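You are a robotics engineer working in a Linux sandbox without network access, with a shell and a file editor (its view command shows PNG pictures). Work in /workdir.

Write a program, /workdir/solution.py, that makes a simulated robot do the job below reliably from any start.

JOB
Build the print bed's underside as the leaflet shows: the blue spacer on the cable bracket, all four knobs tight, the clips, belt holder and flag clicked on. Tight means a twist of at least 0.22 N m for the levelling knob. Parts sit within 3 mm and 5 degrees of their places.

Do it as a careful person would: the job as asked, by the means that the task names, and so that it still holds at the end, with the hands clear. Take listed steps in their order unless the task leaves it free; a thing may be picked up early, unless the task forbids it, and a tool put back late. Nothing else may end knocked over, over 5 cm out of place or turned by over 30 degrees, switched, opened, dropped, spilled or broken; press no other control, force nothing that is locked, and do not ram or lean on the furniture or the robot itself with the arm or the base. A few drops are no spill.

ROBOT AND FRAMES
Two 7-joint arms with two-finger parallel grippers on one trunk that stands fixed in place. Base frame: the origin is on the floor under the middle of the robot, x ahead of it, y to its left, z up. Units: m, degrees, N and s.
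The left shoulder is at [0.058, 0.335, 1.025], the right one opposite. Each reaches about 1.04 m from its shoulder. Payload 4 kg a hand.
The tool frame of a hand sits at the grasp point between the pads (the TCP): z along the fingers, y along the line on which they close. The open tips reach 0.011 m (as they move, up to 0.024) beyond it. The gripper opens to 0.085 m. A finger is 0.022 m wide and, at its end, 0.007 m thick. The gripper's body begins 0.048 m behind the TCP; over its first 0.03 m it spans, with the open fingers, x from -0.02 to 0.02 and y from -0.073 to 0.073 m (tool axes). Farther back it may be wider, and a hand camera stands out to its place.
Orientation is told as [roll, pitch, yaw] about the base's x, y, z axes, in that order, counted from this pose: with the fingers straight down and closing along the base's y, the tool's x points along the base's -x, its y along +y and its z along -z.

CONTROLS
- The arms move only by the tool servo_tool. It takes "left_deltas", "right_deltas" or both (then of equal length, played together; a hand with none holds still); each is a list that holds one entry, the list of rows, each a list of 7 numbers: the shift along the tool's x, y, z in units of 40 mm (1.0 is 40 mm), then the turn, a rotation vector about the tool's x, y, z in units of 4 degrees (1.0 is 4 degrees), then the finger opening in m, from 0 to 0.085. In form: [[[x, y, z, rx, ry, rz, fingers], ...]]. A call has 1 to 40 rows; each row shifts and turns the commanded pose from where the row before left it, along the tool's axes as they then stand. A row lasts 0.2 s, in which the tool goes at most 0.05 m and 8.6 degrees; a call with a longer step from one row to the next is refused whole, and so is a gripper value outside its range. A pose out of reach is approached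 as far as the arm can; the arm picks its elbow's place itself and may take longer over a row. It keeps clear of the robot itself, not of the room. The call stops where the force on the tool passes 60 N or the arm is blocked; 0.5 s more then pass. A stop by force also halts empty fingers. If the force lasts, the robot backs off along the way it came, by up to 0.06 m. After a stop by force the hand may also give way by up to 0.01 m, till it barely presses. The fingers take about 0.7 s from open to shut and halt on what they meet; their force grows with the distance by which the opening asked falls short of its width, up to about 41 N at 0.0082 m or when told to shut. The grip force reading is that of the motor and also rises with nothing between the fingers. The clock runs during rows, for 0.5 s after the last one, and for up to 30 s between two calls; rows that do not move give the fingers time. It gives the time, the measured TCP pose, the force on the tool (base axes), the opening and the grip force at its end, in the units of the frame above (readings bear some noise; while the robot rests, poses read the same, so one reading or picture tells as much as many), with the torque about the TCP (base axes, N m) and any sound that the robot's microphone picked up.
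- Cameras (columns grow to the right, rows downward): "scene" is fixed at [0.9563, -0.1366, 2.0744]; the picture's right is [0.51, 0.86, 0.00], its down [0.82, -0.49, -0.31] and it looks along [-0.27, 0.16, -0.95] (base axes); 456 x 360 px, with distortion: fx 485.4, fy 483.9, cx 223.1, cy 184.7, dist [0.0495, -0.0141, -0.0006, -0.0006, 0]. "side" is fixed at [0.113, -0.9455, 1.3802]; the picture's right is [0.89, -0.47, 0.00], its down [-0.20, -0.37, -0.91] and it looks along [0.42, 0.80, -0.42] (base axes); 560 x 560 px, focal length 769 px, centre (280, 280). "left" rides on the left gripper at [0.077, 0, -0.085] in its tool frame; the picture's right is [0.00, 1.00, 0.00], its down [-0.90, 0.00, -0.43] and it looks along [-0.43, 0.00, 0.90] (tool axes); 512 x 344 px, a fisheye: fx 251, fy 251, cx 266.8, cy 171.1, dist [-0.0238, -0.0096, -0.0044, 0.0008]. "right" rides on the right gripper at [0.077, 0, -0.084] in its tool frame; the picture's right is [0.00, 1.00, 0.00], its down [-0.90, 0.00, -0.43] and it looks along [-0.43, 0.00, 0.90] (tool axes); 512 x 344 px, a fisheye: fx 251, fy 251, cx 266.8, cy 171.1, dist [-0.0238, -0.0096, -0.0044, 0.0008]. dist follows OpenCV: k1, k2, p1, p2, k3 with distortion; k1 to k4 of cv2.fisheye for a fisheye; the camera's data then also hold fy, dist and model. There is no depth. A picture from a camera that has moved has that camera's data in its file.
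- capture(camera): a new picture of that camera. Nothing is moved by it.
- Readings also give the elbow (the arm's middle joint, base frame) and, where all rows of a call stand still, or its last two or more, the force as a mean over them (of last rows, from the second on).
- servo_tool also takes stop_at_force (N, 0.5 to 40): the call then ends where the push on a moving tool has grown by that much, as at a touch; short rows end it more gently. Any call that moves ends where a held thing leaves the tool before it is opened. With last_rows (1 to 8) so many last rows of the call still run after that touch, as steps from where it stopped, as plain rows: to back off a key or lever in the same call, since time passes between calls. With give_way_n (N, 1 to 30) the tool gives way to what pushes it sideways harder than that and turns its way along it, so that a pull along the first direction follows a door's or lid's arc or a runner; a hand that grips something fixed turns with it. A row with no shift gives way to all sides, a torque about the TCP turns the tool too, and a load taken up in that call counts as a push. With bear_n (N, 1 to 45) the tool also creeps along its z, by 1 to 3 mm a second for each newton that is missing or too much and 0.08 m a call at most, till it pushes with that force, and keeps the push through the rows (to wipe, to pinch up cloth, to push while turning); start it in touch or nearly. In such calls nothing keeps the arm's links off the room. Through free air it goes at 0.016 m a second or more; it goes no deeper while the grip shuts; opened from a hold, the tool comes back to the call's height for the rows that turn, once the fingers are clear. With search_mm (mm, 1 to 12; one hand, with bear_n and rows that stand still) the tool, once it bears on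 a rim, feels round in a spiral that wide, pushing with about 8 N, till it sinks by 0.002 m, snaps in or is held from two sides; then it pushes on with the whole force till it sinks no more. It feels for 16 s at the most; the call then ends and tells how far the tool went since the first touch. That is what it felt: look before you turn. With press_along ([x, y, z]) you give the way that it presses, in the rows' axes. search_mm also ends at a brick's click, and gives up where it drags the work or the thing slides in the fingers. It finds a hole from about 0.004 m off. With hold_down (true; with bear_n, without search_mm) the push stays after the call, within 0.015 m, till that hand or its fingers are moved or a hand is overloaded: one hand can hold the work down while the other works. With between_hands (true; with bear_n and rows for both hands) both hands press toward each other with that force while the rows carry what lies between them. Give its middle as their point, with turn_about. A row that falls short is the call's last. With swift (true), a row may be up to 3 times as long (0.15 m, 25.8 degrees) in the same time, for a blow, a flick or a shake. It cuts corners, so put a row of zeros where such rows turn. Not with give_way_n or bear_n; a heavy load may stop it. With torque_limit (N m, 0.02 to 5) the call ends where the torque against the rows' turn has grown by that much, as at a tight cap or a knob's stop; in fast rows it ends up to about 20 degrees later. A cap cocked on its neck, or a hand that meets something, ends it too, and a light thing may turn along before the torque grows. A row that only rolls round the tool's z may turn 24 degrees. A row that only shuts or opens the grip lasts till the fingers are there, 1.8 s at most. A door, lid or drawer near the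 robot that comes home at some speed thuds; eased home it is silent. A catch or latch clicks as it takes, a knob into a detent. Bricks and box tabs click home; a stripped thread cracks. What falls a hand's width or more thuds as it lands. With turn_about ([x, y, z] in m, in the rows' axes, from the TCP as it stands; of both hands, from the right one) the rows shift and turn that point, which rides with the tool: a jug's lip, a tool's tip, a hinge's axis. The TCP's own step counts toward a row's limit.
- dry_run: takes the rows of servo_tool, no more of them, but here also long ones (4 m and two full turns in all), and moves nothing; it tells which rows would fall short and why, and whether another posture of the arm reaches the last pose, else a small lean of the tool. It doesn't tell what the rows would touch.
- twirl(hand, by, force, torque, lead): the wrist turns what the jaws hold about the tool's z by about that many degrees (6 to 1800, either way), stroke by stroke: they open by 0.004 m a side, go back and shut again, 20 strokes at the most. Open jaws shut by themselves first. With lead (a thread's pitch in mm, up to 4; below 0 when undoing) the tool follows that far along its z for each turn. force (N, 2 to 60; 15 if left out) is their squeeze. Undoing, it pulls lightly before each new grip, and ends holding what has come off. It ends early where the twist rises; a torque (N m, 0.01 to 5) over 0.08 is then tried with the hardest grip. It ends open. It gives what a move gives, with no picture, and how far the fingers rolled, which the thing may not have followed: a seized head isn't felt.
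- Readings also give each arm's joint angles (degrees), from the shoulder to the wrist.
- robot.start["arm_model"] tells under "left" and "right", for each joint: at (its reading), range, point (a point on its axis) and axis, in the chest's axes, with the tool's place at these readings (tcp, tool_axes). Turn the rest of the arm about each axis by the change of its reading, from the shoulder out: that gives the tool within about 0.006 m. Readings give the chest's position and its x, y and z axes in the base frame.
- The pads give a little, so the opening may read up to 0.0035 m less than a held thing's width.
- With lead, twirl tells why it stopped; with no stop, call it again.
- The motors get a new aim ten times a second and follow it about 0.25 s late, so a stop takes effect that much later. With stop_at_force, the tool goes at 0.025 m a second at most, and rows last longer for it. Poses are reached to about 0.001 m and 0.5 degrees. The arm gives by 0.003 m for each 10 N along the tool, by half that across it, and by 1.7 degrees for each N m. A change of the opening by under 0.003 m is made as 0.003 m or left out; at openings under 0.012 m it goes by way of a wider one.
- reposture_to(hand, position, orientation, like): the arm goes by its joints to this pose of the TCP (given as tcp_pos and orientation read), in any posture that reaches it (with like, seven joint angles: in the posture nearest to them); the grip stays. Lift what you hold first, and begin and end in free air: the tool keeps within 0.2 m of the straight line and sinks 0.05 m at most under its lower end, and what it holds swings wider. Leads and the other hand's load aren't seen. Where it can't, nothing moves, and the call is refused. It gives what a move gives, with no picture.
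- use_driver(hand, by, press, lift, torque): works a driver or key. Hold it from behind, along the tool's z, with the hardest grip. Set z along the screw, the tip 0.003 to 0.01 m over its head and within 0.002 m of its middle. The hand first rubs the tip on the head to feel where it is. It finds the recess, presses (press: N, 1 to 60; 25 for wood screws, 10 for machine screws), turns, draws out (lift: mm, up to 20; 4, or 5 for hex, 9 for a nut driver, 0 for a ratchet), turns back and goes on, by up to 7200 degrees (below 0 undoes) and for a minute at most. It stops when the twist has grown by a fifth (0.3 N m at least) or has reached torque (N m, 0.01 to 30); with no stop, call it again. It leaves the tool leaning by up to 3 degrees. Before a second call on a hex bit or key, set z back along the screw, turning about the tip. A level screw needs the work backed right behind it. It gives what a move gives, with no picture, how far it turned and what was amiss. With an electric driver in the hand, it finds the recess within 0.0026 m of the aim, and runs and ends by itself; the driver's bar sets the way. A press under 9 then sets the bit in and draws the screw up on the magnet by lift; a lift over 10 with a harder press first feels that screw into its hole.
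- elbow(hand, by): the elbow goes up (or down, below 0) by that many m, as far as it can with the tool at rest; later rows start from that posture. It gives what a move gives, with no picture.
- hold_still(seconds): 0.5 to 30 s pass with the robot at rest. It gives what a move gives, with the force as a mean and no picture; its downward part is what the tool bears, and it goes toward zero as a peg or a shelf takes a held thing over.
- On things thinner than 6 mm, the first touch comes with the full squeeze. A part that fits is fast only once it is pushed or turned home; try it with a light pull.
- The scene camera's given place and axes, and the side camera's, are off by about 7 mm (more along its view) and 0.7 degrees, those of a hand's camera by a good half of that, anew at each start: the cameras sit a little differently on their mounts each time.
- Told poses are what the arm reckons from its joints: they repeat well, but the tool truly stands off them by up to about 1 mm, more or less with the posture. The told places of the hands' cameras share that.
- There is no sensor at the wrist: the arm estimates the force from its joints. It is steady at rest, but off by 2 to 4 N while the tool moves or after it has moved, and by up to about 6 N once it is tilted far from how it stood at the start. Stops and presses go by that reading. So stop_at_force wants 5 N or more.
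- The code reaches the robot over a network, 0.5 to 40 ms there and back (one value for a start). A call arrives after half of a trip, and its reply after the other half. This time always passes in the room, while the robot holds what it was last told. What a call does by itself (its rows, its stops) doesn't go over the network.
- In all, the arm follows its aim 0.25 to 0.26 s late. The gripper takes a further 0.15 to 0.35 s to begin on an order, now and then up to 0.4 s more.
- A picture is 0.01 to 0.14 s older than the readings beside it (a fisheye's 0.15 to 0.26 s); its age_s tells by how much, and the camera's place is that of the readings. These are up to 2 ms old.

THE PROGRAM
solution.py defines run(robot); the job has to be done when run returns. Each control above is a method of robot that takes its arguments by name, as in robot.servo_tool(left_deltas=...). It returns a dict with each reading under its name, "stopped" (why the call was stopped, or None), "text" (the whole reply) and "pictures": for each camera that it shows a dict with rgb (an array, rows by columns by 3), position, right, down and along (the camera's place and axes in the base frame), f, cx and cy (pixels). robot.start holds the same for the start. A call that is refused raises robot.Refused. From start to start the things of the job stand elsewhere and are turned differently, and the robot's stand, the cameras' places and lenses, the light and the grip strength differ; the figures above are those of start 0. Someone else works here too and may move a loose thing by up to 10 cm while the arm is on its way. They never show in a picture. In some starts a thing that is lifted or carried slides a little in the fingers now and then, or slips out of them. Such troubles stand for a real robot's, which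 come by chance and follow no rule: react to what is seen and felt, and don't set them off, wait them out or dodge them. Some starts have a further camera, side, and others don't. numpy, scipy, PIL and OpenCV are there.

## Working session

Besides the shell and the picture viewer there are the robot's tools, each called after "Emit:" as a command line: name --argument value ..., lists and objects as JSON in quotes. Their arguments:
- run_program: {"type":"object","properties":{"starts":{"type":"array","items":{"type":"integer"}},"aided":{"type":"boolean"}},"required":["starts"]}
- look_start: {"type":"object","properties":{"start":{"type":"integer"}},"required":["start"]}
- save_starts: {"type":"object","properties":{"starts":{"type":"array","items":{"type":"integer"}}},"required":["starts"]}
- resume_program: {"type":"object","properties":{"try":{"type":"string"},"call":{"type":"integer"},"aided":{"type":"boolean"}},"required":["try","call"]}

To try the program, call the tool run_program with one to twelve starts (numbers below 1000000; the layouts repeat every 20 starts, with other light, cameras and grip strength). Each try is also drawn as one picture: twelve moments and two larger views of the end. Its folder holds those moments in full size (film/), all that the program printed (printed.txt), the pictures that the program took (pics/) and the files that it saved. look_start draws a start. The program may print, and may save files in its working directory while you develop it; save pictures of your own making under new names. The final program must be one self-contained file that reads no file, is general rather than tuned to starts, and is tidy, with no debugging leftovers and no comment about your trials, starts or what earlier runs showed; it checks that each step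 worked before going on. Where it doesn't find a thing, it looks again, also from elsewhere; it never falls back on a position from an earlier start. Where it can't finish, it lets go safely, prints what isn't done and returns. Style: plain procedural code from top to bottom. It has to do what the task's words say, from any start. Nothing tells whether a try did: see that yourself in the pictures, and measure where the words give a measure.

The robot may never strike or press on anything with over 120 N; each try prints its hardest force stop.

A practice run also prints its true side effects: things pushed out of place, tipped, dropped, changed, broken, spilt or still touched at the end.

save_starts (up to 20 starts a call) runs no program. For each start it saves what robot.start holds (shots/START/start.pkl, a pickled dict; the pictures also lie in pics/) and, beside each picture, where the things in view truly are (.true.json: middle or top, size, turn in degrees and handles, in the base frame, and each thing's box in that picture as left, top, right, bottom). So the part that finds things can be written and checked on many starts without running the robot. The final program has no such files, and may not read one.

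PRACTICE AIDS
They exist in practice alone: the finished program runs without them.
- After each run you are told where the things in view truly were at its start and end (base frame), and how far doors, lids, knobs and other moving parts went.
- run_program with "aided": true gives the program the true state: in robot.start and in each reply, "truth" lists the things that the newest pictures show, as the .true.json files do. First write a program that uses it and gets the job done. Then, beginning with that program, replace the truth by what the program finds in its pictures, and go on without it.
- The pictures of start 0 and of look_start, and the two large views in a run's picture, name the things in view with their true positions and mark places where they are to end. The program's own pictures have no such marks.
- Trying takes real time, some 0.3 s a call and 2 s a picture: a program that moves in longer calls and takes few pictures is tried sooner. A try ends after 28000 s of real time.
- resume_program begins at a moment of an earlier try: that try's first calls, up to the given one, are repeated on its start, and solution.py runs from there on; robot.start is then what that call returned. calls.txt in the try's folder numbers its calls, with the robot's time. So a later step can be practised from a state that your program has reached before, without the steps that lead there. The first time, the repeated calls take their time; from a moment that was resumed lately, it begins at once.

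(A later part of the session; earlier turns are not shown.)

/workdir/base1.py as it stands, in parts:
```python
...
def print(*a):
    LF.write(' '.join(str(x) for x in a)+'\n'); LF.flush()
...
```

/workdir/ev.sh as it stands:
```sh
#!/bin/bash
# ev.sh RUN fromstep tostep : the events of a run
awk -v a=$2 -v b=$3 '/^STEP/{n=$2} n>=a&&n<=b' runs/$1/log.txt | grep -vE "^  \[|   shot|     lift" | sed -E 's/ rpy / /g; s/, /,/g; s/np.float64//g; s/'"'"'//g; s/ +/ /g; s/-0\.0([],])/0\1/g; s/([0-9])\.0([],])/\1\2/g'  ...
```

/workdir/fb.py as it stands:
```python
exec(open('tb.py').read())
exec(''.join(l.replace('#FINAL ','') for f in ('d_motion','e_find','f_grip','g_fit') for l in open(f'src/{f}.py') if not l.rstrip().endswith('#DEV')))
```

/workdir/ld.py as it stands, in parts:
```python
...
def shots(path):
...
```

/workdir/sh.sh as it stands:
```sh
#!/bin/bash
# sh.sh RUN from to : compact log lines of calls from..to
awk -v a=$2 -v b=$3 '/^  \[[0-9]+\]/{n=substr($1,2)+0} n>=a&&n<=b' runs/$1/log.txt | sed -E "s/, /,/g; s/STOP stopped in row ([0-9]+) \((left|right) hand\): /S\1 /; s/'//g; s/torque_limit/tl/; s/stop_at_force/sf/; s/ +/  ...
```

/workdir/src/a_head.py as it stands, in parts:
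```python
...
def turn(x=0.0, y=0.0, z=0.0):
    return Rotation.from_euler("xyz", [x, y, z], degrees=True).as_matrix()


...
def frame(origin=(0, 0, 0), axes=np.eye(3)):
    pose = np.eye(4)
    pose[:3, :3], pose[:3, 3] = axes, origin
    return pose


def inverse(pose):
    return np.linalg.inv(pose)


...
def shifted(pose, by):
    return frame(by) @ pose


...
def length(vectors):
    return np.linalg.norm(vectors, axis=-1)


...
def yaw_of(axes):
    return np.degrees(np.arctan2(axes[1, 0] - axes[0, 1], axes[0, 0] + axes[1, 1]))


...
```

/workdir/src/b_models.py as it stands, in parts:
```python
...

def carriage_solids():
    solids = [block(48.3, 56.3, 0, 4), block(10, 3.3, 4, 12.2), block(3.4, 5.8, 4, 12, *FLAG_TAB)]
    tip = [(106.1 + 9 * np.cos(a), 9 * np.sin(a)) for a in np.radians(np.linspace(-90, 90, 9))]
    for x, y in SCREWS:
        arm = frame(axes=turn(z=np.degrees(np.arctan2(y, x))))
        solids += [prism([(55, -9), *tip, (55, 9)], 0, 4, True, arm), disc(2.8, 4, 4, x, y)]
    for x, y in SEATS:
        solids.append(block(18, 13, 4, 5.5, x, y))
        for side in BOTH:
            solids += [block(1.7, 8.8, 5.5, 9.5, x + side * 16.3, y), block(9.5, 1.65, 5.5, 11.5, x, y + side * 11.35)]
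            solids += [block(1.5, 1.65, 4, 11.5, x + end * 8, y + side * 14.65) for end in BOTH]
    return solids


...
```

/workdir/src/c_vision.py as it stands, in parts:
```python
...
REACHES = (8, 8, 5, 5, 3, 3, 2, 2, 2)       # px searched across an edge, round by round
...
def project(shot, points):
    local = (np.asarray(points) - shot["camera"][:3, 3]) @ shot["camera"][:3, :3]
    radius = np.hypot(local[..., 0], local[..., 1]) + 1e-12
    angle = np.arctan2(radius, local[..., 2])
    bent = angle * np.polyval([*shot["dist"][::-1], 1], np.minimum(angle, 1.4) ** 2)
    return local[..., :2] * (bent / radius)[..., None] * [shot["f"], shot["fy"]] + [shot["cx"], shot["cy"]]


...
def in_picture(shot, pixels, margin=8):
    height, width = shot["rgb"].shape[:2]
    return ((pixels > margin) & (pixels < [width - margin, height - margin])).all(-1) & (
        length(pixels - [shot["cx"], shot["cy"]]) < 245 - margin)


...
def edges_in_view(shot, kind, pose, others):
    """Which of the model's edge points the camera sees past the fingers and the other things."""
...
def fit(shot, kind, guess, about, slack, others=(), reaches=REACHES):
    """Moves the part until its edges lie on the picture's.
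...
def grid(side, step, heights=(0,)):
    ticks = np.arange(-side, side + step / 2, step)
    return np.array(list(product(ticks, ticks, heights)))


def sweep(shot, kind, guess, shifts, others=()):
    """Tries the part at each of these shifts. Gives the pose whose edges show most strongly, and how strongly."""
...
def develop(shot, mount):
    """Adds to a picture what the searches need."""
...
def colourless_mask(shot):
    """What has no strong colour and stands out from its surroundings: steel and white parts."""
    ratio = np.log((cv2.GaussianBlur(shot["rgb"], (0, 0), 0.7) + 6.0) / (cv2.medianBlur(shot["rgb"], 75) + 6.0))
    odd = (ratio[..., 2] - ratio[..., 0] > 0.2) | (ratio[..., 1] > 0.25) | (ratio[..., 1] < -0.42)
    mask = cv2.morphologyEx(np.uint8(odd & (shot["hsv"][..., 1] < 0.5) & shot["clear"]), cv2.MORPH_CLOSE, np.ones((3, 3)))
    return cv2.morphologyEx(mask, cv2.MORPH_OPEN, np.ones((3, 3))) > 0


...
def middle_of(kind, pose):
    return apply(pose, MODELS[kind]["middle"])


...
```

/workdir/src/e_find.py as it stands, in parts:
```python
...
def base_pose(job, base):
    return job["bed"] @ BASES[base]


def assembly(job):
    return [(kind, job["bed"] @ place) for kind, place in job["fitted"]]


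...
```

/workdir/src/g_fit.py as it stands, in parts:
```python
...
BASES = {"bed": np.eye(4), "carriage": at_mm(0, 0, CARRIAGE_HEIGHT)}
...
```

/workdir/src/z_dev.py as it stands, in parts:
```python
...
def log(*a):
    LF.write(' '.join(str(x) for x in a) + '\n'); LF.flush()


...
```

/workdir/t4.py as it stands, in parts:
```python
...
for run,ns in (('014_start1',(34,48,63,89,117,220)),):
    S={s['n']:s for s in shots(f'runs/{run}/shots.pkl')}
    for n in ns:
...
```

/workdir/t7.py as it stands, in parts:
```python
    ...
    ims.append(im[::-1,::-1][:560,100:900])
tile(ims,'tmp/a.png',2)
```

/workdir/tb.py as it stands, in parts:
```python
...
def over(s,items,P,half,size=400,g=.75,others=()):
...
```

```bash
cd /workdir && cat > t20.py <<'E'
exec(open('fb.py').read())
def get(run,n):
    s=[s for s in shots(f'runs/{run}/shots.pkl') if s['n']==n][0]; develop(s,s['job']['mount'][s['hand']]); return s
ims=[]
for run,n in (('020_start13',305),('020_start16',291)):
    s=get(run,n); ims.append(cv2.resize(s['rgb'][::-1,::-1],(640,430)))
    j=s['job']; print(len(edges_in_view(s,'bed',j['bed'],assembly(j))),len(edges_in_view(s,'carriage',j['bed']@BASES['carriage'],[t for t in assembly(j) if t[0]!='carriage'])), [k for k,_ in j['fitted']][-3:])
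cv2.imwrite('tmp/a.png',np.hstack(ims)[...,::-1])
E
python t20.py; ./ev.sh 020_start13 7 7 150; grep -h "follow bed 0.0 " -A3 runs/020_start*/log.txt | grep -v "^  \[" | cut -c1-100
```

```text
51 239 ['red spacer', 'carriage', 'knob']
48 221 ['red spacer', 'carriage', 'knob']
STEP 7 knob call 193 t 395.1
 seen [(knob,[701.9,-142.6,748.6],3,0,0.73)]
 plan left pitch 20 cost 22.0 take [697.6,-136,776.9] [180,-20,-57.3]
 held 0.54 [0,0.1,0] [0,0,0]
 follow bed 0.86 [690.3,76.4,748.5] [0,0,-0.3]
 down 7 off [-0.2,0,0.1] entry 1.8
 tight after 2244
 follow bed 0.0 [690.3,76.4,748.6] [0,0,-0.3]
 SETBACK the bed isnt where it was
 follow bed 0.8 [690.1,75,748.8] [0,0,-0.8]
 follow bed 0.85 [690,75,748.8] [0,0,-0.8]
 check knob 0.61 [-0.1,0,-0.1] [0,0.1,0.4]
   follow bed 0.0 [690.3, 76.4, 748.6] rpy [0.0, 0.0, -0.3]
  SETBACK the bed isn't where it was
   shot 307 left
--
   follow bed 0.0 [689.2, 75.6, 749.0] rpy [0.0, 0.0, -0.2]
  SETBACK the bed isn't where it was
   shot 293 left
--
   follow bed 0.0 [690.2, 75.0, 748.8] rpy [0.0, 0.0, 0.4]
   seen [('carriage', [714.8, 362.4, 762.1], 0, 0, 0.52)]
   shot 145 left
--
   follow bed 0.0 [691.6, 75.3, 748.0] rpy [0.0, 0.0, -0.8]
  SETBACK the bed isn't where it was
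   shot 305 left
--
   follow bed 0.0 [688.5, 74.0, 748.8] rpy [0.0, 0.0, -1.0]
   seen [('flag', [635.2, -137.5, 748.8], 0, 0, 0.89), ('bearing', [767.0, -274.3, 748.6], -1, 0, 0.
   shot 524 right
```

View /workdir/tmp/a.png

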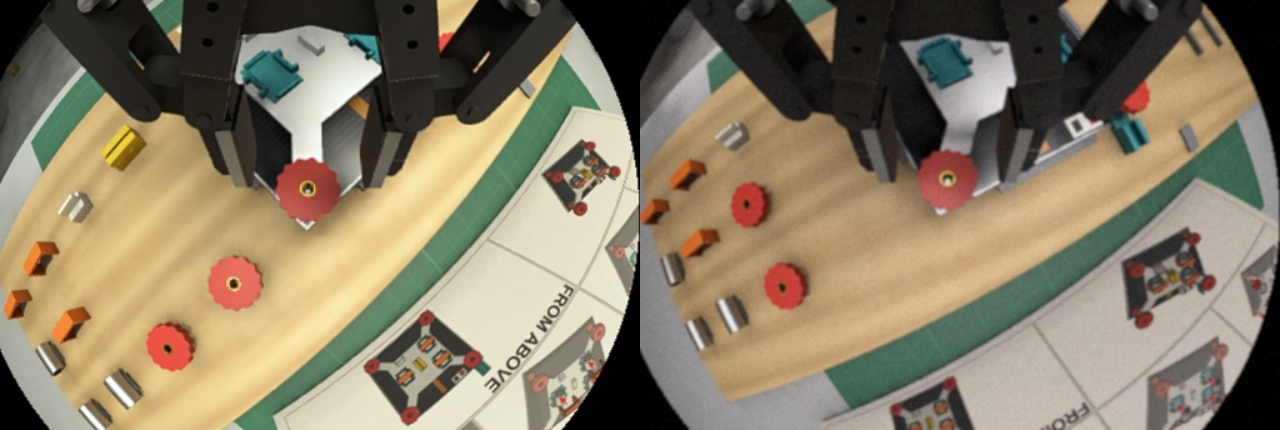

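```bash
cd /workdir && cat > t21.py <<'E'
exec(open('fb.py').read())
from multiprocessing import Pool
import sys
def one(run):
    rng=np.random.default_rng(1); out=[]
    S=[s for s in shots(f'runs/{run}/shots.pkl') if s['job']['held'] and len(s['job']['fitted'])>=10][::3]
    for s in S[:4]:
        develop(s,s['job']['mount'][s['hand']]); j=s['job']; others=[t for t in assembly(j) if t[0]!='carriage']+[(j['held'][0],s['tool']@j['held'][1])]
        def fol(guess):
            slack=[3,3,.4,.05,.05,.6]
            starts=[guess,sweep(s,'carriage',guess,grid(.016,.001),others)[0]]
            return max((fit(s,'carriage',st,st,slack,others,REACHES[2:]) for st in starts),key=lambda f:f[1]-min(.04,15*length((f[0]-guess)[:3,3])))
        T,st=fol(base_pose(j,'carriage'))
        for d,yaw in ((2,0),(4,1),(8,2),(12,4),(25,0),(30,5),(0,8),(5,15)):
            a=rng.uniform(0,6.28); P,sp=fol(shifted(T@frame(axes=turn(z=yaw)),np.array([np.cos(a),np.sin(a),0])*d/1000))
            out.append((d,yaw,st,sp,length((P-T)[:2,3])*1000,abs(yaw_of(inverse(T)@P))))
    return out
with Pool(2) as p: R=np.array(sum(p.map(one,[f'020_start{k}' for k in (9,10,11,12,13,16,17,18,20,22,23)]),[]))
for d,yaw in sorted({(r[0],r[1]) for r in R}):
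    r=R[(R[:,0]==d)&(R[:,1]==yaw)]; ok=(r[:,4]<1)&(r[:,5]<1)
    print(d,yaw,len(r),'ok',ok.sum(),'min sup ok',r[ok,3].min().round(2) if ok.any() else None,'bad sup',np.sort(r[~ok,3])[-5:].round(2), 'err', r[~ok][np.argsort(r[~ok,3])[-5:],4].round(1))
E
time python t21.py
```

```text
0.0 8.0 35 ok 0 min sup ok None bad sup [0.23 0.23 0.23 0.24 0.3 ] err [15.4 16.  13.8 15.3  7.8]
2.0 0.0 35 ok 35 min sup ok 0.44 bad sup [] err []
4.0 1.0 35 ok 35 min sup ok 0.41 bad sup [] err []
5.0 15.0 35 ok 0 min sup ok None bad sup [0.19 0.2  0.2  0.2  0.21] err [ 5.  11.7 14.  11.5 10.6]
8.0 2.0 35 ok 23 min sup ok 0.4 bad sup [0.39 0.39 0.41 0.42 0.45] err [1.4 1.1 1.1 0.6 0.8]
12.0 4.0 35 ok 0 min sup ok None bad sup [0.33 0.33 0.33 0.33 0.34] err [6.9 6.9 6.7 7.2 6.6]
25.0 0.0 35 ok 0 min sup ok None bad sup [0.27 0.27 0.27 0.28 0.29] err [ 9.6 14.7  8.2 26.3  4.9]
30.0 5.0 35 ok 0 min sup ok None bad sup [0.21 0.21 0.22 0.23 0.24] err [16.  16.3 13.9 14.7 24.9]
real	0m29.573s
user	0m53.722s
sys	0m0.658s
```

```bash
cd /workdir && cat > t22.py <<'E'
exec(open('fb.py').read())
S=[s for s in shots('runs/020_start15/shots.pkl') if s['n']>455]
P=np.array([.776,-.265,.758]); ims=[]; keep=[]
for s in S:
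    develop(s,s['job']['mount'][s['hand']]); px=project(s,P)
    if in_picture(s,px,25) and s['clear'][int(px[1]),int(px[0])]:
        d=length(P-s['camera'][:3,3]); keep.append((s['n'],round(d,2)))
        if len(ims)<12:
            im=over(s,[],P,.05,200); s2=dict(s); s2['rgb']=np.uint8(colourless_mask(s)[...,None]*[255,255,255]); ims.append(np.vstack([im,over(s2,[],P,.05,200)]))
print(keep)
cv2.imwrite('tmp/a.png',np.vstack([np.hstack(ims[:6]),np.hstack(ims[6:12])])[...,::-1])
E
python t22.py; ./ev.sh 020_start15 11 12 200 | grep -vE "follow|seen" | head -30; ./sh.sh 020_start15 451 460 150
```

```text
[(466, np.float64(0.27)), (480, np.float64(0.33)), (490, np.float64(0.29)), (514, np.float64(0.24)), (520, np.float64(0.18)), (522, np.float64(0.26)), (524, np.float64(0.26)), (534, np.float64(0.32)), (568, np.float64(0.24)), (575, np.float64(0.46)), (588, np.float64(0.32)), (622, np.float64(0.24)), (628, np.float64(0.21)), (630, np.float64(0.26)), (632, np.float64(0.26)), (642, np.float64(0.32)), (676, np.float64(0.24)), (682, np.float64(0.23)), (684, np.float64(0.26)), (686, np.float64(0.26)), (696, np.float64(0.32)), (730, np.float64(0.24)), (736, np.float64(0.23)), (738, np.float64(0.26)), (740, np.float64(0.26)), (750, np.float64(0.32)), (784, np.float64(0.24)), (790, np.float64(0.23)), (792, np.float64(0.26)), (794, np.float64(0.26)), (804, np.float64(0.32)), (838, np.float64(0.24)), (844, np.float64(0.23)), (846, np.float64(0.26)), (848, np.float64(0.26)), (858, np.float64(0.32)), (892, np.float64(0.24)), (898, np.float64(0.23)), (900, np.float64(0.26)), (902, np.float64(0.26)), (912, np.float64(0.32)), (946, np.float64(0.24)), (966, np.float64(0.32)), (1000, np.float64(0.24)), (1020, np.float64(0.32)), (1054, np.float64(0.24)), (1074, np.float64(0.32)), (1108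, np.float64(0.24))]
STEP 11 bearing call 451 t 1034.4
 plan right pitch 16 cost 31.1 take [770.1,-222.7,779.8] [180,-16,88.5]
 SETBACK it slipped out of the fingers
 check bearing 0.0 False
 check bearing 0.0 False
GAVE UP the bearing cant be taken
 [452] t1038.1 r 14 [772.1,-221.7,835.7] [0.0,15.9,-91.5] F [-0.4,-1.6,-0.5] Tz -0.02 g 47.6 0.1 q7 74 
 shot 453 right
 seen [(bearing,[770.3,-216.2,748.7],-2,0,0.73)]
 plan right pitch 16 cost 31.1 take [770.1,-222.7,779.8] rpy [180.0,-16.0,88.5]
 [454] t1039.8 r 3 [770.7,-222.4,808.1] [0.0,15.9,-91.5] F [0.0,-1.8,-0.2] Tz 0.04 g 47.6 0.1 q7 73 
 [455] t1041.8 r 7 {sf: 10} [770.6,-222.3,779.7] [0.0,15.9,-91.5] F [0.9,0.5,-0.5] Tz 0.08 g 47.6 0.0 q7 73 
 [456] t1043.1 r 2 [770.7,-222.3,779.8] [0.0,15.9,-91.5] F [0.9,0.5,-0.3] Tz 0.1 g 28.9 37.5 q7 73 
 [457] t1044.5 r 25 [771.1,-222.9,834.9] [-0.1,15.8,-91.5] F [0.4,-1.5,-0.8] Tz 0.04 g 0.0 28.3 q7 73 S5 the held thing left the tool; the commanded p
 SETBACK it slipped out of the fingers
 [458] t1045.9 r 2 [771.2,-222.9,835.3] [-0.1,15.9,-91.5] F [0.9,-1.4,-0.7] Tz 0.02 g 10.9 0.0 q7 73 
 [459] t1049.3 r 13 [476.9,-274.6,1024.2] [0.0,-15.2,-15.3] F [1.0,-2.5,-0.8] Tz 0.22 g 10.9 0.1 q7 102 
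 [460] t1052.0 l 11 [661.9,108.8,872.1] [0.1,-4.9,10.0] F [-0.2,1.4,-0.2] Tz 0.03 g 43.9 0.1 q7 160 
 shot 461 left
 follow carriage 0.53 [697.7,73.1,771.3] rpy [-0.0,0.0,-2.2]
 follow carriage 0.53 [697.7,73.1,771.3] rpy [-0.0,0.0,-2.3]
 lift 0.0 0.18 False [-0.0,-0.4,-0.1] rpy [0.1,0.0,2.7]
 lift 2.0 0.14 False [-0.3,0.1,1.8] rpy [-0.0,-0.0,-0.6]
 lift 4.0 0.14 False [-0.3,-0.2,3.7] rpy [0.0,-0.0,-0.1]
 lift 6.0 0.15 False [0.1,0.1,6.2] rpy [-0.0,0.0,-3.2]
 lift 8.0 0.2 False [0.2,-0.1,8.2] rpy [0.0,0.0,-2.9]
 check bearing 0.0 False
```

View /workdir/tmp/a.png

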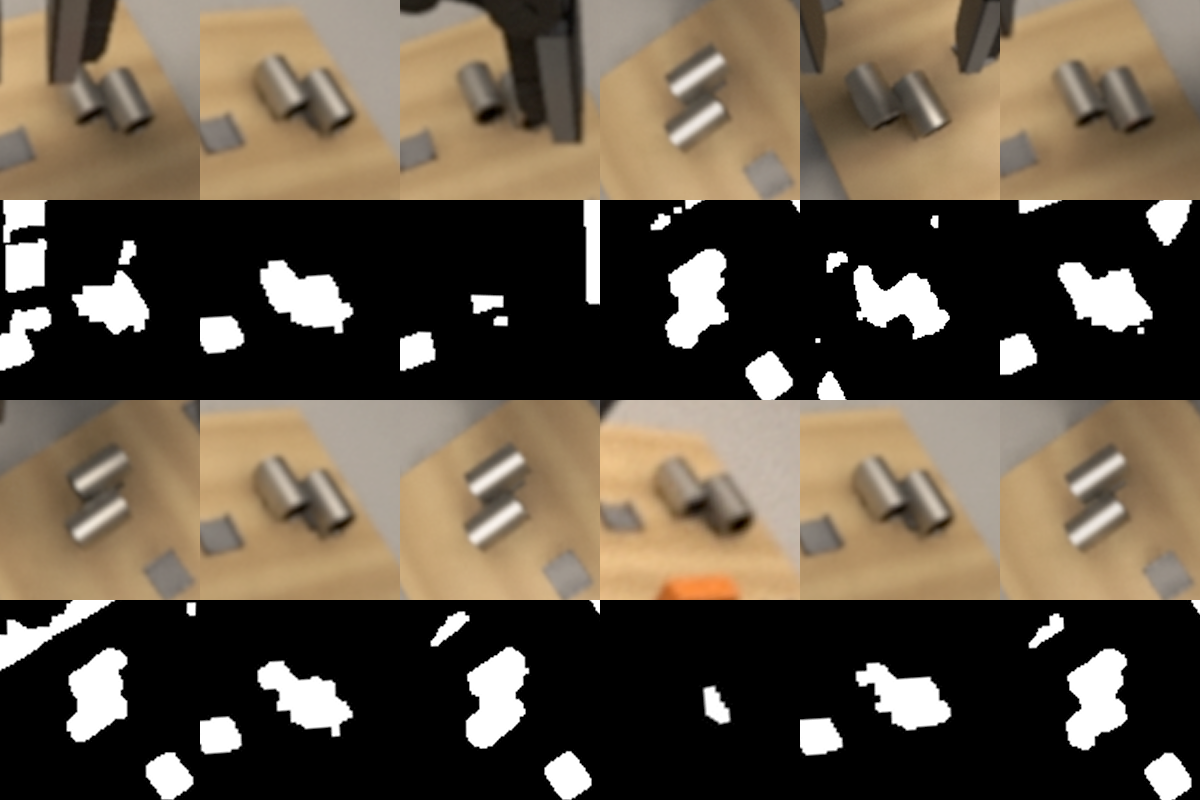

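```bash
cd /workdir; for s in 20 23; do echo "== $s"; grep -A40 "SETBACK it slipped" runs/020_start$s/log.txt | grep -E "SETB|plan|seen|set down|STEP" | sed -E "s/ rpy / /g; s/, /,/g; s/np.float64//g; s/'//g" | cut -c1-200; done; n=$(grep -B3 "SETBACK it slipped" runs/020_start23/log.txt | grep -oE "^  \[[0-9]+" | head -1 | tr -d ' ['); ./sh.sh 020_start23 $((n-3)) $((n+8)) 190
```

```text
== 20
  SETBACK it slipped out of the fingers
   seen [(bearing,[764.1,-219.3,748.3],-2,0,0.15),(bearing,[764.1,-219.3,748.3],-2,0,0.78)]
  plan right pitch 12 cost 26.9 take [763.9,-224.1,779.1] [180.0,-12.0,88.3]
== 23
  SETBACK it slipped out of the fingers
  set down [698.8,-144.7,748.8] [0.0,0.0,-163.3]
   seen [(knob,[687.8,-69.6,748.8],0,0,0.68),(flag,[634.5,-138.7,748.8],0,0,0.83),(bearing,[699.4,-276.7,748.0],2,0,0.73),(clip,[634.4,-204.0,748.7],0,0,0.88),(clip,[634.0,-274.2,748.7],0,0,0.87),(cli
   seen [(knob,[687.9,-68.9,748.8],0,0,0.61)]
  plan right pitch 0 cost 0.2 take [687.9,-68.9,774.7] [180.0,0.0,164.9]
  SETBACK it slipped out of the fingers
   seen [(flag,[634.7,-138.2,748.8],1,0,0.87),(clip,[634.1,-203.7,748.7],-1,0,0.92),(clip,[633.7,-274.0,748.6],-1,0,0.86),(clip,[698.4,-214.3,748.5],0,0,0.84),(belt holder,[635.1,-73.9,748.5],89,0,0.9
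   seen [(bearing,[744.2,-145.1,748.3],0,0,0.52),(flag,[634.1,-138.3,748.7],-3,0,0.45),(clip,[698.3,-214.2,748.5],0,0,0.73),(belt holder,[634.5,-74.0,748.4],89,0,0.91)]
   seen [(flag,[635.1,-138.4,748.7],0,0,0.92),(clip,[634.5,-203.6,748.7],-1,0,0.9),(clip,[634.1,-274.1,748.6],-1,0,0.88),(clip,[698.8,-214.1,748.5],0,0,0.84),(belt holder,[635.2,-74.0,748.4],88,0,0.89
   seen []
 [376] t874.6 r 14 [767.3,-146.0,830.7] [-0.1,4.0,-147.5] F [-0.5,0.7,0.1] Tz 0.06 g 53.5 0.0 q7 18 
 shot 377 right
 seen [(knob,[769.0,-144.9,748.7],2,0,0.69)]
 plan right pitch 4 cost 5.3 take [767.9,-146.0,775.4] rpy [180.0,-4.0,47.5]
 [378] t876.9 r 6 [767.8,-146.0,803.3] [-0.1,4.0,-132.6] F [0.2,0.8,-0.1] Tz -0.01 g 53.5 0.0 q7 33 
 [379] t878.8 r 7 {sf: 10} [768.1,-145.7,774.5] [-0.1,4.0,-132.6] F [0.9,0.5,-0.8] Tz 0.07 g 53.5 0.0 q7 33 
 [380] t880.7 r 2 [768.1,-145.7,774.7] [-0.1,4.0,-132.6] F [0.9,0.5,-0.7] Tz 0.07 g 35.3 39.6 q7 33 
 [381] t884.1 r 26 [668.6,-53.4,825.7] [-0.4,2.1,-58.3] F [-0.1,1.0,-0.5] Tz 0.06 g 17.9 1.6 q7 92 S15 the held thing left the tool; the commanded pose is now th 
 SETBACK it slipped out of the fingers
 set down [698.8,-144.7,748.8] rpy [0.0,0.0,-163.3]
 [382] t889.3 r 23 [697.5,-144.8,788.3] [-0.1,4.1,-178.6] F [1.1,1.0,-0.2] Tz 0.04 g 0.0 32.3 q7 -12 
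 [383] t890.6 r 2 [697.5,-144.8,788.3] [-0.1,4.1,-178.6] F [1.1,1.0,-0.3] Tz 0.06 g 10.9 0.1 q7 -12 
 [384] t897.4 r 31 [598.9,-1.4,868.8] [0.2,-4.8,1.5] F [1.1,0.7,-0.6] Tz 0.07 g 10.9 0.0 q7 132 
 shot 385 right
 follow bed 0.89 [688.7,73.4,748.7] rpy [-0.0,0.0,-1.0]
 follow bed 0.9 [688.7,73.4,748.7] rpy [-0.0,0.0,-1.0]
 lift 0.0 0.19 False [0.2,0.0,0.2] rpy [-0.0,0.1,0.1]
 lift 2.0 0.18 False [-0.1,0.1,1.8] rpy [-0.0,-0.0,-0.1]
 lift 4.0 0.13 False [0.2,0.1,4.2] rpy [-0.0,0.0,-0.1]
 lift 6.0 0.16 False [0.1,-0.0,6.1] rpy [0.0,0.1,-0.0]
 lift 8.0 0.16 False [0.3,0.1,8.3] rpy [-0.0,0.1,0.2]
 check knob 0.0 False
 [386] t901.2 r 15 [611.7,11.8,868.4] [0.1,-5.1,-88.6] F [0.2,0.4,-1.2] Tz 0.06 g 10.9 0.1 q7 52 
 shot 387 right
 follow bed 0.88 [688.6,73.6,749.2] rpy [0.0,-0.0,-1.1]
 follow bed 0.9 [688.6,73.7,749.2] rpy [0.0,-0.0,-1.1]
 lift 0.0 0.11 False [0.2,0.1,-0.1] rpy [-0.0,0.0,-0.1]
 lift 2.0 0.1 False [0.2,-0.1,2.1] rpy [0.0,0.1,-0.0]
 lift 4.0 0.09 False [-0.1,-0.2,4.2] rpy [0.1,-0.0,-0.1]
 lift 6.0 0.1 False [-0.1,-0.0,6.0] rpy [-0.0,-0.1,0.2]
 lift 8.0 0.08 False [0.0,0.1,7.9] rpy [-0.1,-0.0,-0.1]
 check knob 0.0 False
```

```bash
cd /workdir && ./ev.sh 020_start18 0 1 130 | head -50;  for s in 15 20; do echo == $s; ./ev.sh 020_start$s 0 10 100 | grep -E "STEP|follow bed|searched|tight|down" | awk '/STEP/{printf "\n%s %s %s:", $2,$3,$4} /follow/{l=$4 $5; if(!f[NR]) printf " %s", l} /searched/{printf " SEARCH%s", $3} /down/{printf " d%s%s", $2,$4}' | cut -c1-260; done
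```

```text
calib right 0.8
calib right 0.82
calib right 0.78
calib left 0.7
calib left 0.65
calib left 0.68
mounts [-0.4,-2.2,7.2] [-0.2,0.4,0.3] [-0.8,-1.3,7.1] [-0.1,0.1,0.2] bed [689.4,74.7,750.1] [0,0,0]
 felt bed -1.3
mounts [-0.6,-2.6,8.5] [-0.2,0.4,0.3] [-0.7,-1.6,8.4] [0,0.1,0.1] bed [689.7,74.8,748.8] [0,0,0]
STEP 0 cable bracket call 21 t 37.8
 follow bed 0.69 [691.8,74,748.9] [0,0,0.4]
 seen [(carriage,[713.8,363.1,761.3],1,0,0.48),(cable bracket,[828.5,225.9,748.7],-89,0,0.44),(blue spacer,[777.4,225.5,748.7],-1,
 follow bed 0.87 [690,75.3,748.7] [0,0,0]
 seen [(flag,[637,-137.1,748.7],1,0,0.89),(bearing,[701.7,-274.2,748.5],1,0,0.68),(bearing,[770,-213.3,748.8],1,0,0.46),(knob,[701
 follow bed 0.69 [689.8,74.3,748.8] [0,0,-0.1]
 seen [(carriage,[714.4,363.5,761.2],0,0,0.5),(cable bracket,[827.8,225,748.7],-90,0,0.63),(blue spacer,[776.9,224.8,748.7],-4,0,0
 seen [(cable bracket,[826.5,224.9,748.7],-90,0,0.78),(flag,[826.3,190.4,748.8],92,0,0.18)]
 plan left pitch 8 cost 31.3 take [822.3,200.2,780.7] [-170,-8,-90.1]
 held 0.32 [0.1,-0.1,0] [0.1,0,0.6]
 held slid 0.32 [-0.1,-0.1,0.4] [0.1,-0.4,0.6]
 follow bed 0.74 [689.8,74.3,749.5] [0,0,-0.2]
 down 7 off [0.8,-0.1,25] entry 28.0
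 down 11 off [0.4,-0.3,1.1] entry 28.0
 home off [0.5,-0.1,1.7] 
 follow bed 0.72 [689.9,73.7,749.5] [0,0,-0.2]
 check cable bracket 0.71 [-0.2,0.7,0.5] [-0.1,0.2,-0.8]
STEP 1 blue spacer call 43 t 76.6
 seen [(blue spacer,[777,224.4,748.7],-2,0,0.78)]
 plan left pitch 4 cost 11.7 take [775.4,224,778.5] [180,-4,12.5]
 held 0.27 [0.2,0.1,0] [0,0,0]
 held slid 0.28 [0.2,0.1,0] [0,0,0]
 SETBACK it doesnt sit in the fingers as it should
 set down [777,224.4,748.8] [0,0,-79.9]
 follow bed 0.75 [689,74.4,748.8] [0,0,-0.1]
 follow bed 0.75 [689,74.4,748.8] [0,0,-0.1]
 check blue spacer 0.0 False
 follow bed 0.73 [689.3,73.9,749.2] [0,0,-0.2]
 follow bed 0.72 [689.3,73.9,749.2] [0,0,-0.2]
 check blue spacer 0.0 False
 seen [(blue spacer,[776.9,224,748.8],-82,0,0.81)]
 plan left pitch 4 cost 12.2 take [775.6,225,778.6] [180,-4,-37.1]
 held 0.37 [-0.3,0.2,0] [0,0,0]
 follow bed 0.66 [690.1,74.7,750.3] [0,0,-0.2]
 down 7 off [0.4,0.2,-1.6] entry 24.0
 home off [0.5,0.1,-0.1] 
 follow bed 0.75 [690.6,74.1,749.6] [0,0,-0.1]
 check blue spacer 0.0 False
 SETBACK it isnt home
 follow bed 0.72 [689.6,74.5,749.4] [0,0,-0.2]
 follow bed 0.75 [689.6,74.5,749.4] [0,0,-0.2]
== 15

0 cable bracket: [690.2,74.8,748.8][0,0,-0.1] [690.8,75.5,749.1][0,0,-0.1] [690.2,75,748.4][0,0,-0.1] [690.4,74.5,749.7][0,0,-0.2] d7[0.3,-0.4,24.1] d11[0.2,-0.4,20.8] SEARCH[1.7,-1.3,-0.5] [691.5,74,749.7][0,0,-0.8]
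1 blue spacer: [691.6,73.7,749.8][0,0,-0.7] d7[0.2,0,22.3] d11[0.2,0.2,21.6] SEARCH[0.6,-1.2,-0.9] [693.5,72.3,749.9][0,0,-0.6]
2 red spacer: [692.9,72.9,749][0,0,-0.4] d7[0,0,-0.1] [693.1,72.7,749.2][0,0,-0.5]
3 red spacer: [693.6,72.2,749.6][0,0,-0.5] d7[0.3,-0.2,26.2] d11[0.2,-0.2,26.2] SEARCH[-1.2,-0.3,-0.8] [693.7,72.3,749.5][0,0,-0.4]
4 red spacer: [693.4,72.5,749.1][0,0,-0.3] d7[0,0.3,13.9] d11[0.3,0.1,13.7] SEARCH[4.5,0.1,-0.3] [697.4,72.9,748.8][0,0,0]
5 carriage call: [697.8,72.7,749.3][0,0,0.2] d7[0.2,-0.2,0.7] [697.5,72.9,748.7][0,0,0] [697.3,73.3,749.1][0,0,-0.1] [697.3,73.3,749.1][0,0,-0.1] [697,73,749.2][0,0,-0.1] [697,73,749.3][0,0,-0.1]
6 knob call: [697.2,73,749][0,0,0] d7[0.6,0.2,-0.4] [696.6,72.9,749.2][0,0,-0.8]
7 knob call: [697.3,73.2,749.3][0,0,-0.9] d7[0,0,-0.8] [696,72.5,748.8][0,0,-0.9]
8 knob call: [696.9,72,749.8][0,0,-1.1] d7[0.4,-0.6,-1.4] [698.2,71.3,749.5][0,0,-1.4]
9 knob call: [697.9,72.5,749.4][0,0,-1.1] d7[0.8,-0.5,-1.2] [698.5,74,748.9][0,0,-1.9]
10 bearing call: d7[0.2,0.6,-0.4]
== 20

0 cable bracket: [690,74.5,748.7][0,0,-0.2] [690.1,74.6,749.1][0,0,0] [690.1,74.9,748.7][0,0,-0.1] [690.1,74.8,749.3][0,0,-0.3] d7[0.5,-0.4,0] [690.4,74.9,749.4][0,0,-0.2]
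1 blue spacer: [690.6,74.5,749.5][0,0,-0.3] d7[0.3,0.4,22.6] d11[0,-0.4,-0.7] [690.7,74.2,749.4][0,0,-0.4]
2 red spacer: [690.6,74.1,749][0,0,-0.3] d7[0,-0.4,27.2] d11[0.4,-0.2,26.5] SEARCH[-0.6,1.4,-0.1] [690.1,74.5,749][0,0,-0.3]
3 red spacer: [689.9,74.7,749.2][0,0,-0.4] d7[0.2,-0.8,-0.4] [690,74.3,749.1][0,0,-0.3]
4 red spacer: [690.2,74.2,749.1][0,0,-0.2] d7[0.3,-0.1,26.3] d11[-0.5,-0.3,-0.5] [689.9,74,748.6][0,0,-0.2]
5 carriage call: [690,74,749.1][0,0,-0.1] d7[0.1,0.1,-0.5] [690.2,74.1,748.8][0,0,-0.1] [690.1,74.5,749][0,0,-0.3] [690.1,74.5,749][0,0,-0.3] [689.8,74.5,749][0,0,-0.3] [689.8,74.5,749][0,0,-0.2]
6 knob call: [689.7,74.5,749.2][0,0,-0.3] d7[0.4,0.1,-0.6] [690.2,74.3,749.1][0,0,-0.8]
7 knob call: [690.6,74.4,748.9][0,0,-0.8] d7[-0.1,0,-0.4] [688.8,73.4,748.9][0,0,-1]
8 knob call: [688.7,73.3,749][0,0,-1] d7[0.6,0.6,1.5] d11[0.7,0.7,1.4] SEARCH[2.5,1.7,0.2] [691.7,75.8,749.3][0,0,-1.1]
9 knob call: [691.7,75.7,749.4][0,0,-0.9] d7[0.4,-0.6,-0.6] [691.6,75.3,748.7][0,0,-0.7]
10 bearing call: d7[0,1.8,3] d11[0,2.4,2.3] SEARCH[-0.1,6.4,-0.9] d7[-0.7,2.4,2.5] d11[-0.2,3,1.6] SEARCH[-0.9,0.3,-1.1]
```

```bash
cd /workdir && cat runs/020_start*/log.txt | awk '/^STEP/{k=$3} /^   held [0-9]/{a[k]=a[k]" "$2} /held slid/{s[k]=s[k]" "$3$4$5$6$8$9$10} END{for(k in a){n=split(a[k],v," "); asort(v); printf "%s n=%d: %s %s %s %s med %s | slid:%s\n",k,n,v[1],v[2],v[3],v[4],v[int(n/2)],s[k]}}' 2>/dev/null | cut -c1-420 || true; python - <<'E'
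import re,glob,collections,numpy as np
H=collections.defaultdict(list);S=collections.defaultdict(list);C=collections.defaultdict(list);D=collections.defaultdict(list)
for f in glob.glob('runs/020_start*/log.txt'):
    for l in open(f):
        w=l.split()
        if l.startswith('STEP'): k=w[2]
        if l.startswith('   held slid'): S[k].append(re.sub(r'[ ]|rpy','',l[12:].strip()))
        elif l.startswith('   held'): H[k].append(float(w[1]))
        if l.startswith('   check') and 'False' not in l: C[k].append(float(l.split('[')[0].split()[-1]))
        if l.startswith('   check') and 'False' in l: D[k+' checkfalse'].append(1)
        if l.startswith('   searched'): D[k+' search'].append(1)
        if l.startswith('   down 7'): D[k+' down'].append(1)
for k in H: print(k,len(H[k]),sorted(H[k])[:4],np.median(H[k]),'check',sorted(C[k])[:3],np.median(C[k]),[ (x,len(D[k+' '+x])) for x in ('down','search','checkfalse')],'\n    slid',S[k][:7])
E
```

```text
clip n=33: 0.45 0.54 0.56 0.57 med 0.66 | slid:
flag n=17: 0.4 0.41 0.43 0.44 med 0.5 | slid: 0.39[0.1,-0.0,1.8][0.1,-1.4,-0.0]
carriage n=12: 0.55 0.56 0.58 0.58 med 0.59 | slid:
red n=37: 0.29 0.31 0.32 0.33 med 0.47 | slid: 0.32[-0.0,-0.1,-0.5][0.0,6.4,-0.0] 0.34[0.0,0.1,-0.8][-0.0,0.4,0.0] 0.31[0.0,-0.1,0.1][-0.0,-8.1,-0.0] 0.41[0.0,0.3,-0.3][-0.0,8.5,0.0]
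bearing n=37: 0.41 0.45 0.49 0.49 med 0.62 | slid: 0.69[0.3,-0.3,1.3][-0.0,-9.6,-0.0]
belt n=11: 0.49 0.54 0.56 0.6 med 0.69 | slid:
knob n=48: 0.3 0.3 0.31 0.31 med 0.44 | slid: 0.32[-0.3,0.5,-2.1][0.0,-7.8,-0.0] 0.36[0.0,0.2,0.0][-0.0,0.6,-0.0] 0.32[0.1,0.4,0.9][-0.0,0.3,-0.0] 0.31[-0.0,0.2,-0.3][-0.0,-0.4,0.0] 0.3[-0.1,0.2,-0.2][-0.0,-0.4,-0.0] 0.35[0.0,0.3,-0.0][-0.0,0.8,-0.0] 0.3[-0.1,0.1,0.2][0.0,0.0,-0.0] 0.36[-0.2,0.1,0.2][0.0,-9.3,-0.0]
blue n=13: 0.27 0.33 0.34 0.37 med 0.42 | slid: 0.32[0.0,0.1,0.2][-0.0,0.1,-0.0] 0.34[0.1,0.1,-0.0][-0.0,-0.2,-0.0] 0.28[0.2,0.1,0.0][-0.0,-0.0,-0.0]
cable n=12: 0.32 0.33 0.34 0.35 med 0.38 | slid: 0.34[0.0,-0.2,-1.0][0.1,-1.1,0.3] 0.35[-0.0,0.2,0.8][0.1,-1.4,-0.1] 0.32[-0.1,-0.1,0.4][0.1,-0.4,0.6] 0.36[0.1,-0.0,-0.6][0.2,-1.7,0.6]
cable 12 [0.32, 0.33, 0.34, 0.35] 0.38 check [0.61, 0.64, 0.68] 0.765 [('down', 12), ('search', 3), ('checkfalse', 2)] 
    slid ['0.34[0.0,-0.2,-1.0][0.1,-1.1,0.3]', '0.35[-0.0,0.2,0.8][0.1,-1.4,-0.1]', '0.36[0.1,-0.0,-0.6][0.2,-1.7,0.6]', '0.32[-0.1,-0.1,0.4][0.1,-0.4,0.6]']
blue 13 [0.27, 0.33, 0.34, 0.37] 0.43 check [0.41, 0.43, 0.45] 0.48 [('down', 12), ('search', 4), ('checkfalse', 3)] 
    slid ['0.32[0.0,0.1,0.2][-0.0,0.1,-0.0]', '0.34[0.1,0.1,-0.0][-0.0,-0.2,-0.0]', '0.28[0.2,0.1,0.0][-0.0,-0.0,-0.0]']
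red 37 [0.29, 0.31, 0.32, 0.33] 0.47 check [0.4, 0.41, 0.42] 0.655 [('down', 37), ('search', 8), ('checkfalse', 4)] 
    slid ['0.32[-0.0,-0.1,-0.5][0.0,6.4,-0.0]', '0.31[0.0,-0.1,0.1][-0.0,-8.1,-0.0]', '0.41[0.0,0.3,-0.3][-0.0,8.5,0.0]', '0.34[0.0,0.1,-0.8][-0.0,0.4,0.0]']
carriage 12 [0.55, 0.56, 0.58, 0.58] 0.59 check [0.53, 0.55, 0.56] 0.7 [('down', 12), ('search', 0), ('checkfalse', 12)] 
    slid []
knob 48 [0.3, 0.3, 0.31, 0.31] 0.44 check [0.49, 0.5, 0.5] 0.59 [('down', 48), ('search', 1), ('checkfalse', 6)] 
    slid ['0.32[-0.3,0.5,-2.1][0.0,-7.8,-0.0]', '0.36[0.0,0.2,0.0][-0.0,0.6,-0.0]', '0.31[-0.0,0.2,-0.3][-0.0,-0.4,0.0]', '0.32[0.1,0.4,0.9][-0.0,0.3,-0.0]', '0.36[-0.2,0.1,0.2][0.0,-9.3,-0.0]', '0.3[-0.1,0.1,0.2][0.0,0.0,-0.0]', '0.3[-0.1,0.2,-0.2][-0.0,-0.4,-0.0]']
bearing 37 [0.41, 0.45, 0.49, 0.49] 0.63 check [0.35, 0.4, 0.46] 0.68 [('down', 37), ('search', 6), ('checkfalse', 6)] 
    slid ['0.69[0.3,-0.3,1.3][-0.0,-9.6,-0.0]']
clip 33 [0.45, 0.54, 0.56, 0.57] 0.66 check [0.6, 0.61, 0.61] 0.76 [('down', 33), ('search', 0), ('checkfalse', 0)] 
    slid []
belt 11 [0.49, 0.54, 0.56, 0.6] 0.7 check [0.78, 0.83, 0.83] 0.89 [('down', 11), ('search', 0), ('checkfalse', 2)] 
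    slid []
flag 17 [0.4, 0.41, 0.43, 0.44] 0.51 check [0.52, 0.73, 0.73] 0.8 [('down', 11), ('search', 2), ('checkfalse', 12)] 
    slid ['0.39[0.1,-0.0,1.8][0.1,-1.4,-0.0]']
```

```bash
cd /workdir && python - <<'E'
import re,glob
for f in sorted(glob.glob('runs/020_start*/log.txt')):
    L=open(f).read().splitlines()
    for i,l in enumerate(L):
        if l.startswith('STEP'): k=l.split()[2]
        if l.startswith('   shot'): n=l.split()[1]
        if l.startswith('   held slid') and abs(float(l.split('rpy')[1].split(',')[1]))>3:
            print(f[5:16],k,n,re.sub(r' |rpy','',L[i-1][7:]),re.sub(r' |rpy','',l[12:]),[re.sub(r' |off|entry.*','',x) for x in L[i:i+14] if x.startswith(('   down','   searched'))])
E
./ev.sh 020_start17 5 5 110 | tail -8; grep -A14 "^STEP 5" -A60 runs/020_start17/log.txt | grep -E "lift|shot" | tail -14 | cut -c1-80
```

```text
020_start10 bearing 462 0.72[1.5,-0.2,0.0][-0.0,-0.1,0.0] 0.69[0.3,-0.3,1.3][-0.0,-9.6,-0.0] ['down7[0.9,-0.4,2.7]', 'down11[0.7,-0.2,2.6]', 'searched[-0.1,-0.9,3.0]']
020_start11 knob 131 0.34[-0.7,0.4,-0.0][-0.0,0.0,-0.0] 0.32[-0.3,0.5,-2.1][0.0,-7.8,-0.0] ['down7[-0.0,0.5,-2.3]']
020_start15 red 94 0.29[0.1,-0.3,-0.0][0.0,-0.0,-0.0] 0.32[-0.0,-0.1,-0.5][0.0,6.4,-0.0] ['down7[0.0,0.3,13.9]', 'down11[0.3,0.1,13.7]', 'searched[4.5,0.1,-0.3]']
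020_start18 red 107 0.32[0.5,0.2,0.0][0.0,-0.0,-0.0] 0.31[0.0,-0.1,0.1][-0.0,-8.1,-0.0] ['down7[-0.3,-0.3,27.8]', 'down11[0.1,-0.5,27.5]', 'searched[0.3,0.1,16.1]']
020_start18 red 115 0.33[-0.2,0.4,0.0][0.0,0.1,0.0] 0.41[0.0,0.3,-0.3][-0.0,8.5,0.0] ['down7[0.4,0.1,-0.7]']
020_start20 knob 311 0.33[-0.1,0.3,-0.0][-0.0,-0.1,-0.0] 0.36[-0.2,0.1,0.2][0.0,-9.3,-0.0] ['down7[0.6,0.6,1.5]', 'down11[0.7,0.7,1.4]', 'searched[2.5,1.7,0.2]']
 follow bed 0.78 [691.3,73.6,750] [0,0,0.5]
 check carriage 0.64 [-0.1,0,0.2] [0.1,-0.3,-0.3]
 follow bed 0.85 [690.9,75.1,750.1] [0,0,0.5]
 follow bed 0.84 [690.9,75.1,750] [0,0,0.5]
 check cable bracket 0.0 False
 follow bed 0.84 [690.4,74,750] [0,0,0.5]
 follow bed 0.84 [690.4,74,750] [0,0,0.5]
 check cable bracket 0.85 [0.3,0.7,-0.1] [0.1,0.3,0.5]
   shot 107 left
     lift 0.0 0.79 False [0.2, 0.3, 0.1] rpy [0.1, 0.1, 0.5]
     lift 2.0 0.79 False [-0.3, 0.1, 1.1] rpy [0.1, 0.3, 0.6]
     lift 4.0 0.71 False [-0.6, -0.1, 2.7] rpy [0.2, 0.2, 0.6]
     lift 6.0 0.55 False [-0.3, 0.2, 5.4] rpy [0.3, 0.1, -0.8]
     lift 8.0 0.46 False [-0.0, -0.1, 7.7] rpy [0.3, 0.1, -0.7]
   shot 109 left
     lift 0.0 0.85 True [0.3, 0.7, -0.1] rpy [0.1, 0.3, 0.5]
     lift 2.0 0.82 True [0.2, 0.2, 1.2] rpy [0.1, 0.3, 0.2]
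     lift 4.0 0.77 True [-0.0, -0.3, 2.6] rpy [0.1, 0.3, -0.4]
     lift 6.0 0.62 True [-0.2, -0.6, 4.8] rpy [0.2, 0.2, -1.6]
     lift 8.0 0.37 True [0.2, 0.2, 8.0] rpy [-0.3, 0.1, 1.9]
   shot 111 left
   shot 114 right
```

```bash
cd /workdir && cat > t23.py <<'E'
exec(open('fb.py').read())
def get(run,n):
    s=[s for s in shots(f'runs/{run}/shots.pkl') if s['n']==n][0]; develop(s,s['job']['mount'][s['hand']]); return s
ims=[]
for run,n in (('10',462),('11',131),('15',94),('18',107),('18',115),('20',311)):
    s=get('020_start'+run,n); k,h=s['job']['held']; G=s['tool']@h; P=middle_of(k,G)
    ims.append(np.vstack([over(s,[],P,.024,210,.6),over(s,[(k,G)],P,.024,210,.6)]))
cv2.imwrite('tmp/a.png',np.hstack(ims)[...,::-1])
E
python t23.py
```

```text
(no output)
```

View /workdir/tmp/a.png

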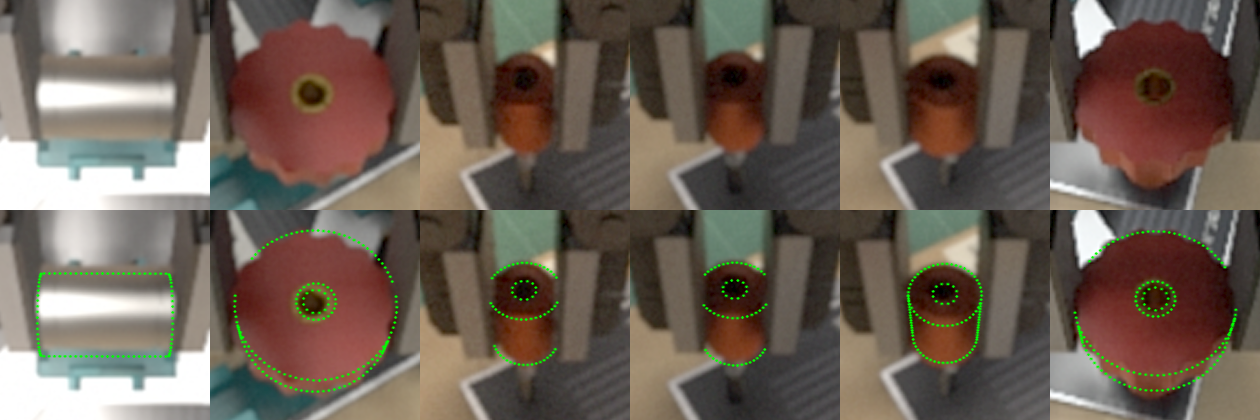

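```bash
cd /workdir && python - <<'E'
import re,glob
for f in sorted(glob.glob('runs/020_start*/log.txt')):
    L=open(f).read().splitlines(); k=None; out=[]
    for i,l in enumerate(L):
        if l.startswith('STEP'): k=l.split()[2]
        if k=='bearing':
            if l.startswith('  plan'): out.append('| p'+l.split()[3]+' ')
            if l.startswith('   held') and 'slid' not in l: out.append(re.sub(r' |rpy.*','',l[12:]))
            if l.startswith(('   down 7','   searched')): out.append(re.sub(r' |off|entry.*|own 7|earched','',l))
    print(f[14:16],''.join(out)[:260])
E
```

```text
10 | p28 [1.5,-0.2,0.0]d[0.9,-0.4,2.7]s[-0.1,-0.9,3.0][0.3,-0.0,0.0]d[0.4,0.0,2.7]s[1.1,-2.5,2.8]| p12 [0.4,-0.1,0.0]d[0.1,0.2,1.9]s[0.4,5.3,2.1][0.1,-0.0,0.0]d[0.1,-0.0,1.8]s[-0.4,4.2,2.2]| p8 [0.1,-0.2,-0.0]d[0.7,-0.1,-0.5]
11 | p28 [0.8,0.6,0.0]d[-0.1,0.8,0.3]| p12 [0.4,0.3,0.0]d[-0.5,0.8,-0.2]| p8 [-0.2,0.0,0.0]d[-0.2,0.5,-0.3]
12 | p28 [0.1,0.3,0.0]d[0.2,0.5,-0.7]| p12 [-0.1,0.2,-0.0]d[0.6,0.5,-0.1]| p8 [-0.1,0.5,-0.0]d[0.4,0.5,-1.4]
13 | p28 [0.7,0.3,0.0]d[0.4,-0.6,0.1]| p12 [0.8,0.2,0.1]d[0.0,-0.3,0.6]| p8 [1.3,0.1,0.0]d[-0.5,-0.1,-0.4]
15 | p32 [-0.1,0.2,0.0]d[0.2,0.6,-0.4]| p16 
16 | p28 [0.2,0.2,0.0]d[-0.2,-0.1,-2.2]| p12 [-0.4,0.2,0.0]d[-0.4,0.6,-1.2]| p8 [-0.1,-0.0,-0.0]d[-0.3,-0.2,-1.5]
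17 | p28 [-0.2,0.1,0.0]d[0.4,-0.9,-2.1]| p12 [0.4,0.2,0.1]d[0.3,0.1,-1.3]| p8 [0.1,0.2,0.0]d[0.4,0.3,-1.7]
18 | p28 [0.3,0.3,0.0]d[0.1,-0.6,-1.0]| p12 [-0.6,0.3,0.0]d[-0.3,0.4,-0.6]| p8 [0.3,0.3,-0.0]d[-0.4,-0.4,-1.3]
20 | p28 [-0.4,-0.0,0.0]d[0.0,1.8,3.0]s[-0.1,6.4,-0.9][0.0,0.1,0.0]d[-0.7,2.4,2.5]s[-0.9,0.3,-1.1]| p12 | p12 [0.3,0.1,0.0]d[0.4,0.2,-1.0]| pcost | p4 [0.2,-0.4,0.0]d[0.2,0.2,0.2]
22 | p28 [-0.3,0.3,0.0]d[0.1,0.6,-0.3]| p12 [0.1,0.4,-0.0]d[-0.6,0.7,0.8]| p8 [0.2,0.2,0.0]d[0.1,0.2,0.5]
23 | p28 [-0.3,-0.2,0.0]d[0.2,0.4,-2.0]| p12 [-0.1,-0.3,0.0]d[-0.0,-0.2,-0.5]| p4 | p4 [-0.6,0.1,-0.0]d[0.3,-0.2,-1.4]
9/ | p28 [-0.1,-0.1,0.0]d[-0.4,-0.3,-2.5]| p12 [-0.2,-0.0,0.0]d[-0.2,0.2,-1.4]| p8 [-0.3,0.1,0.0]d[-0.1,0.1,-1.2]
```

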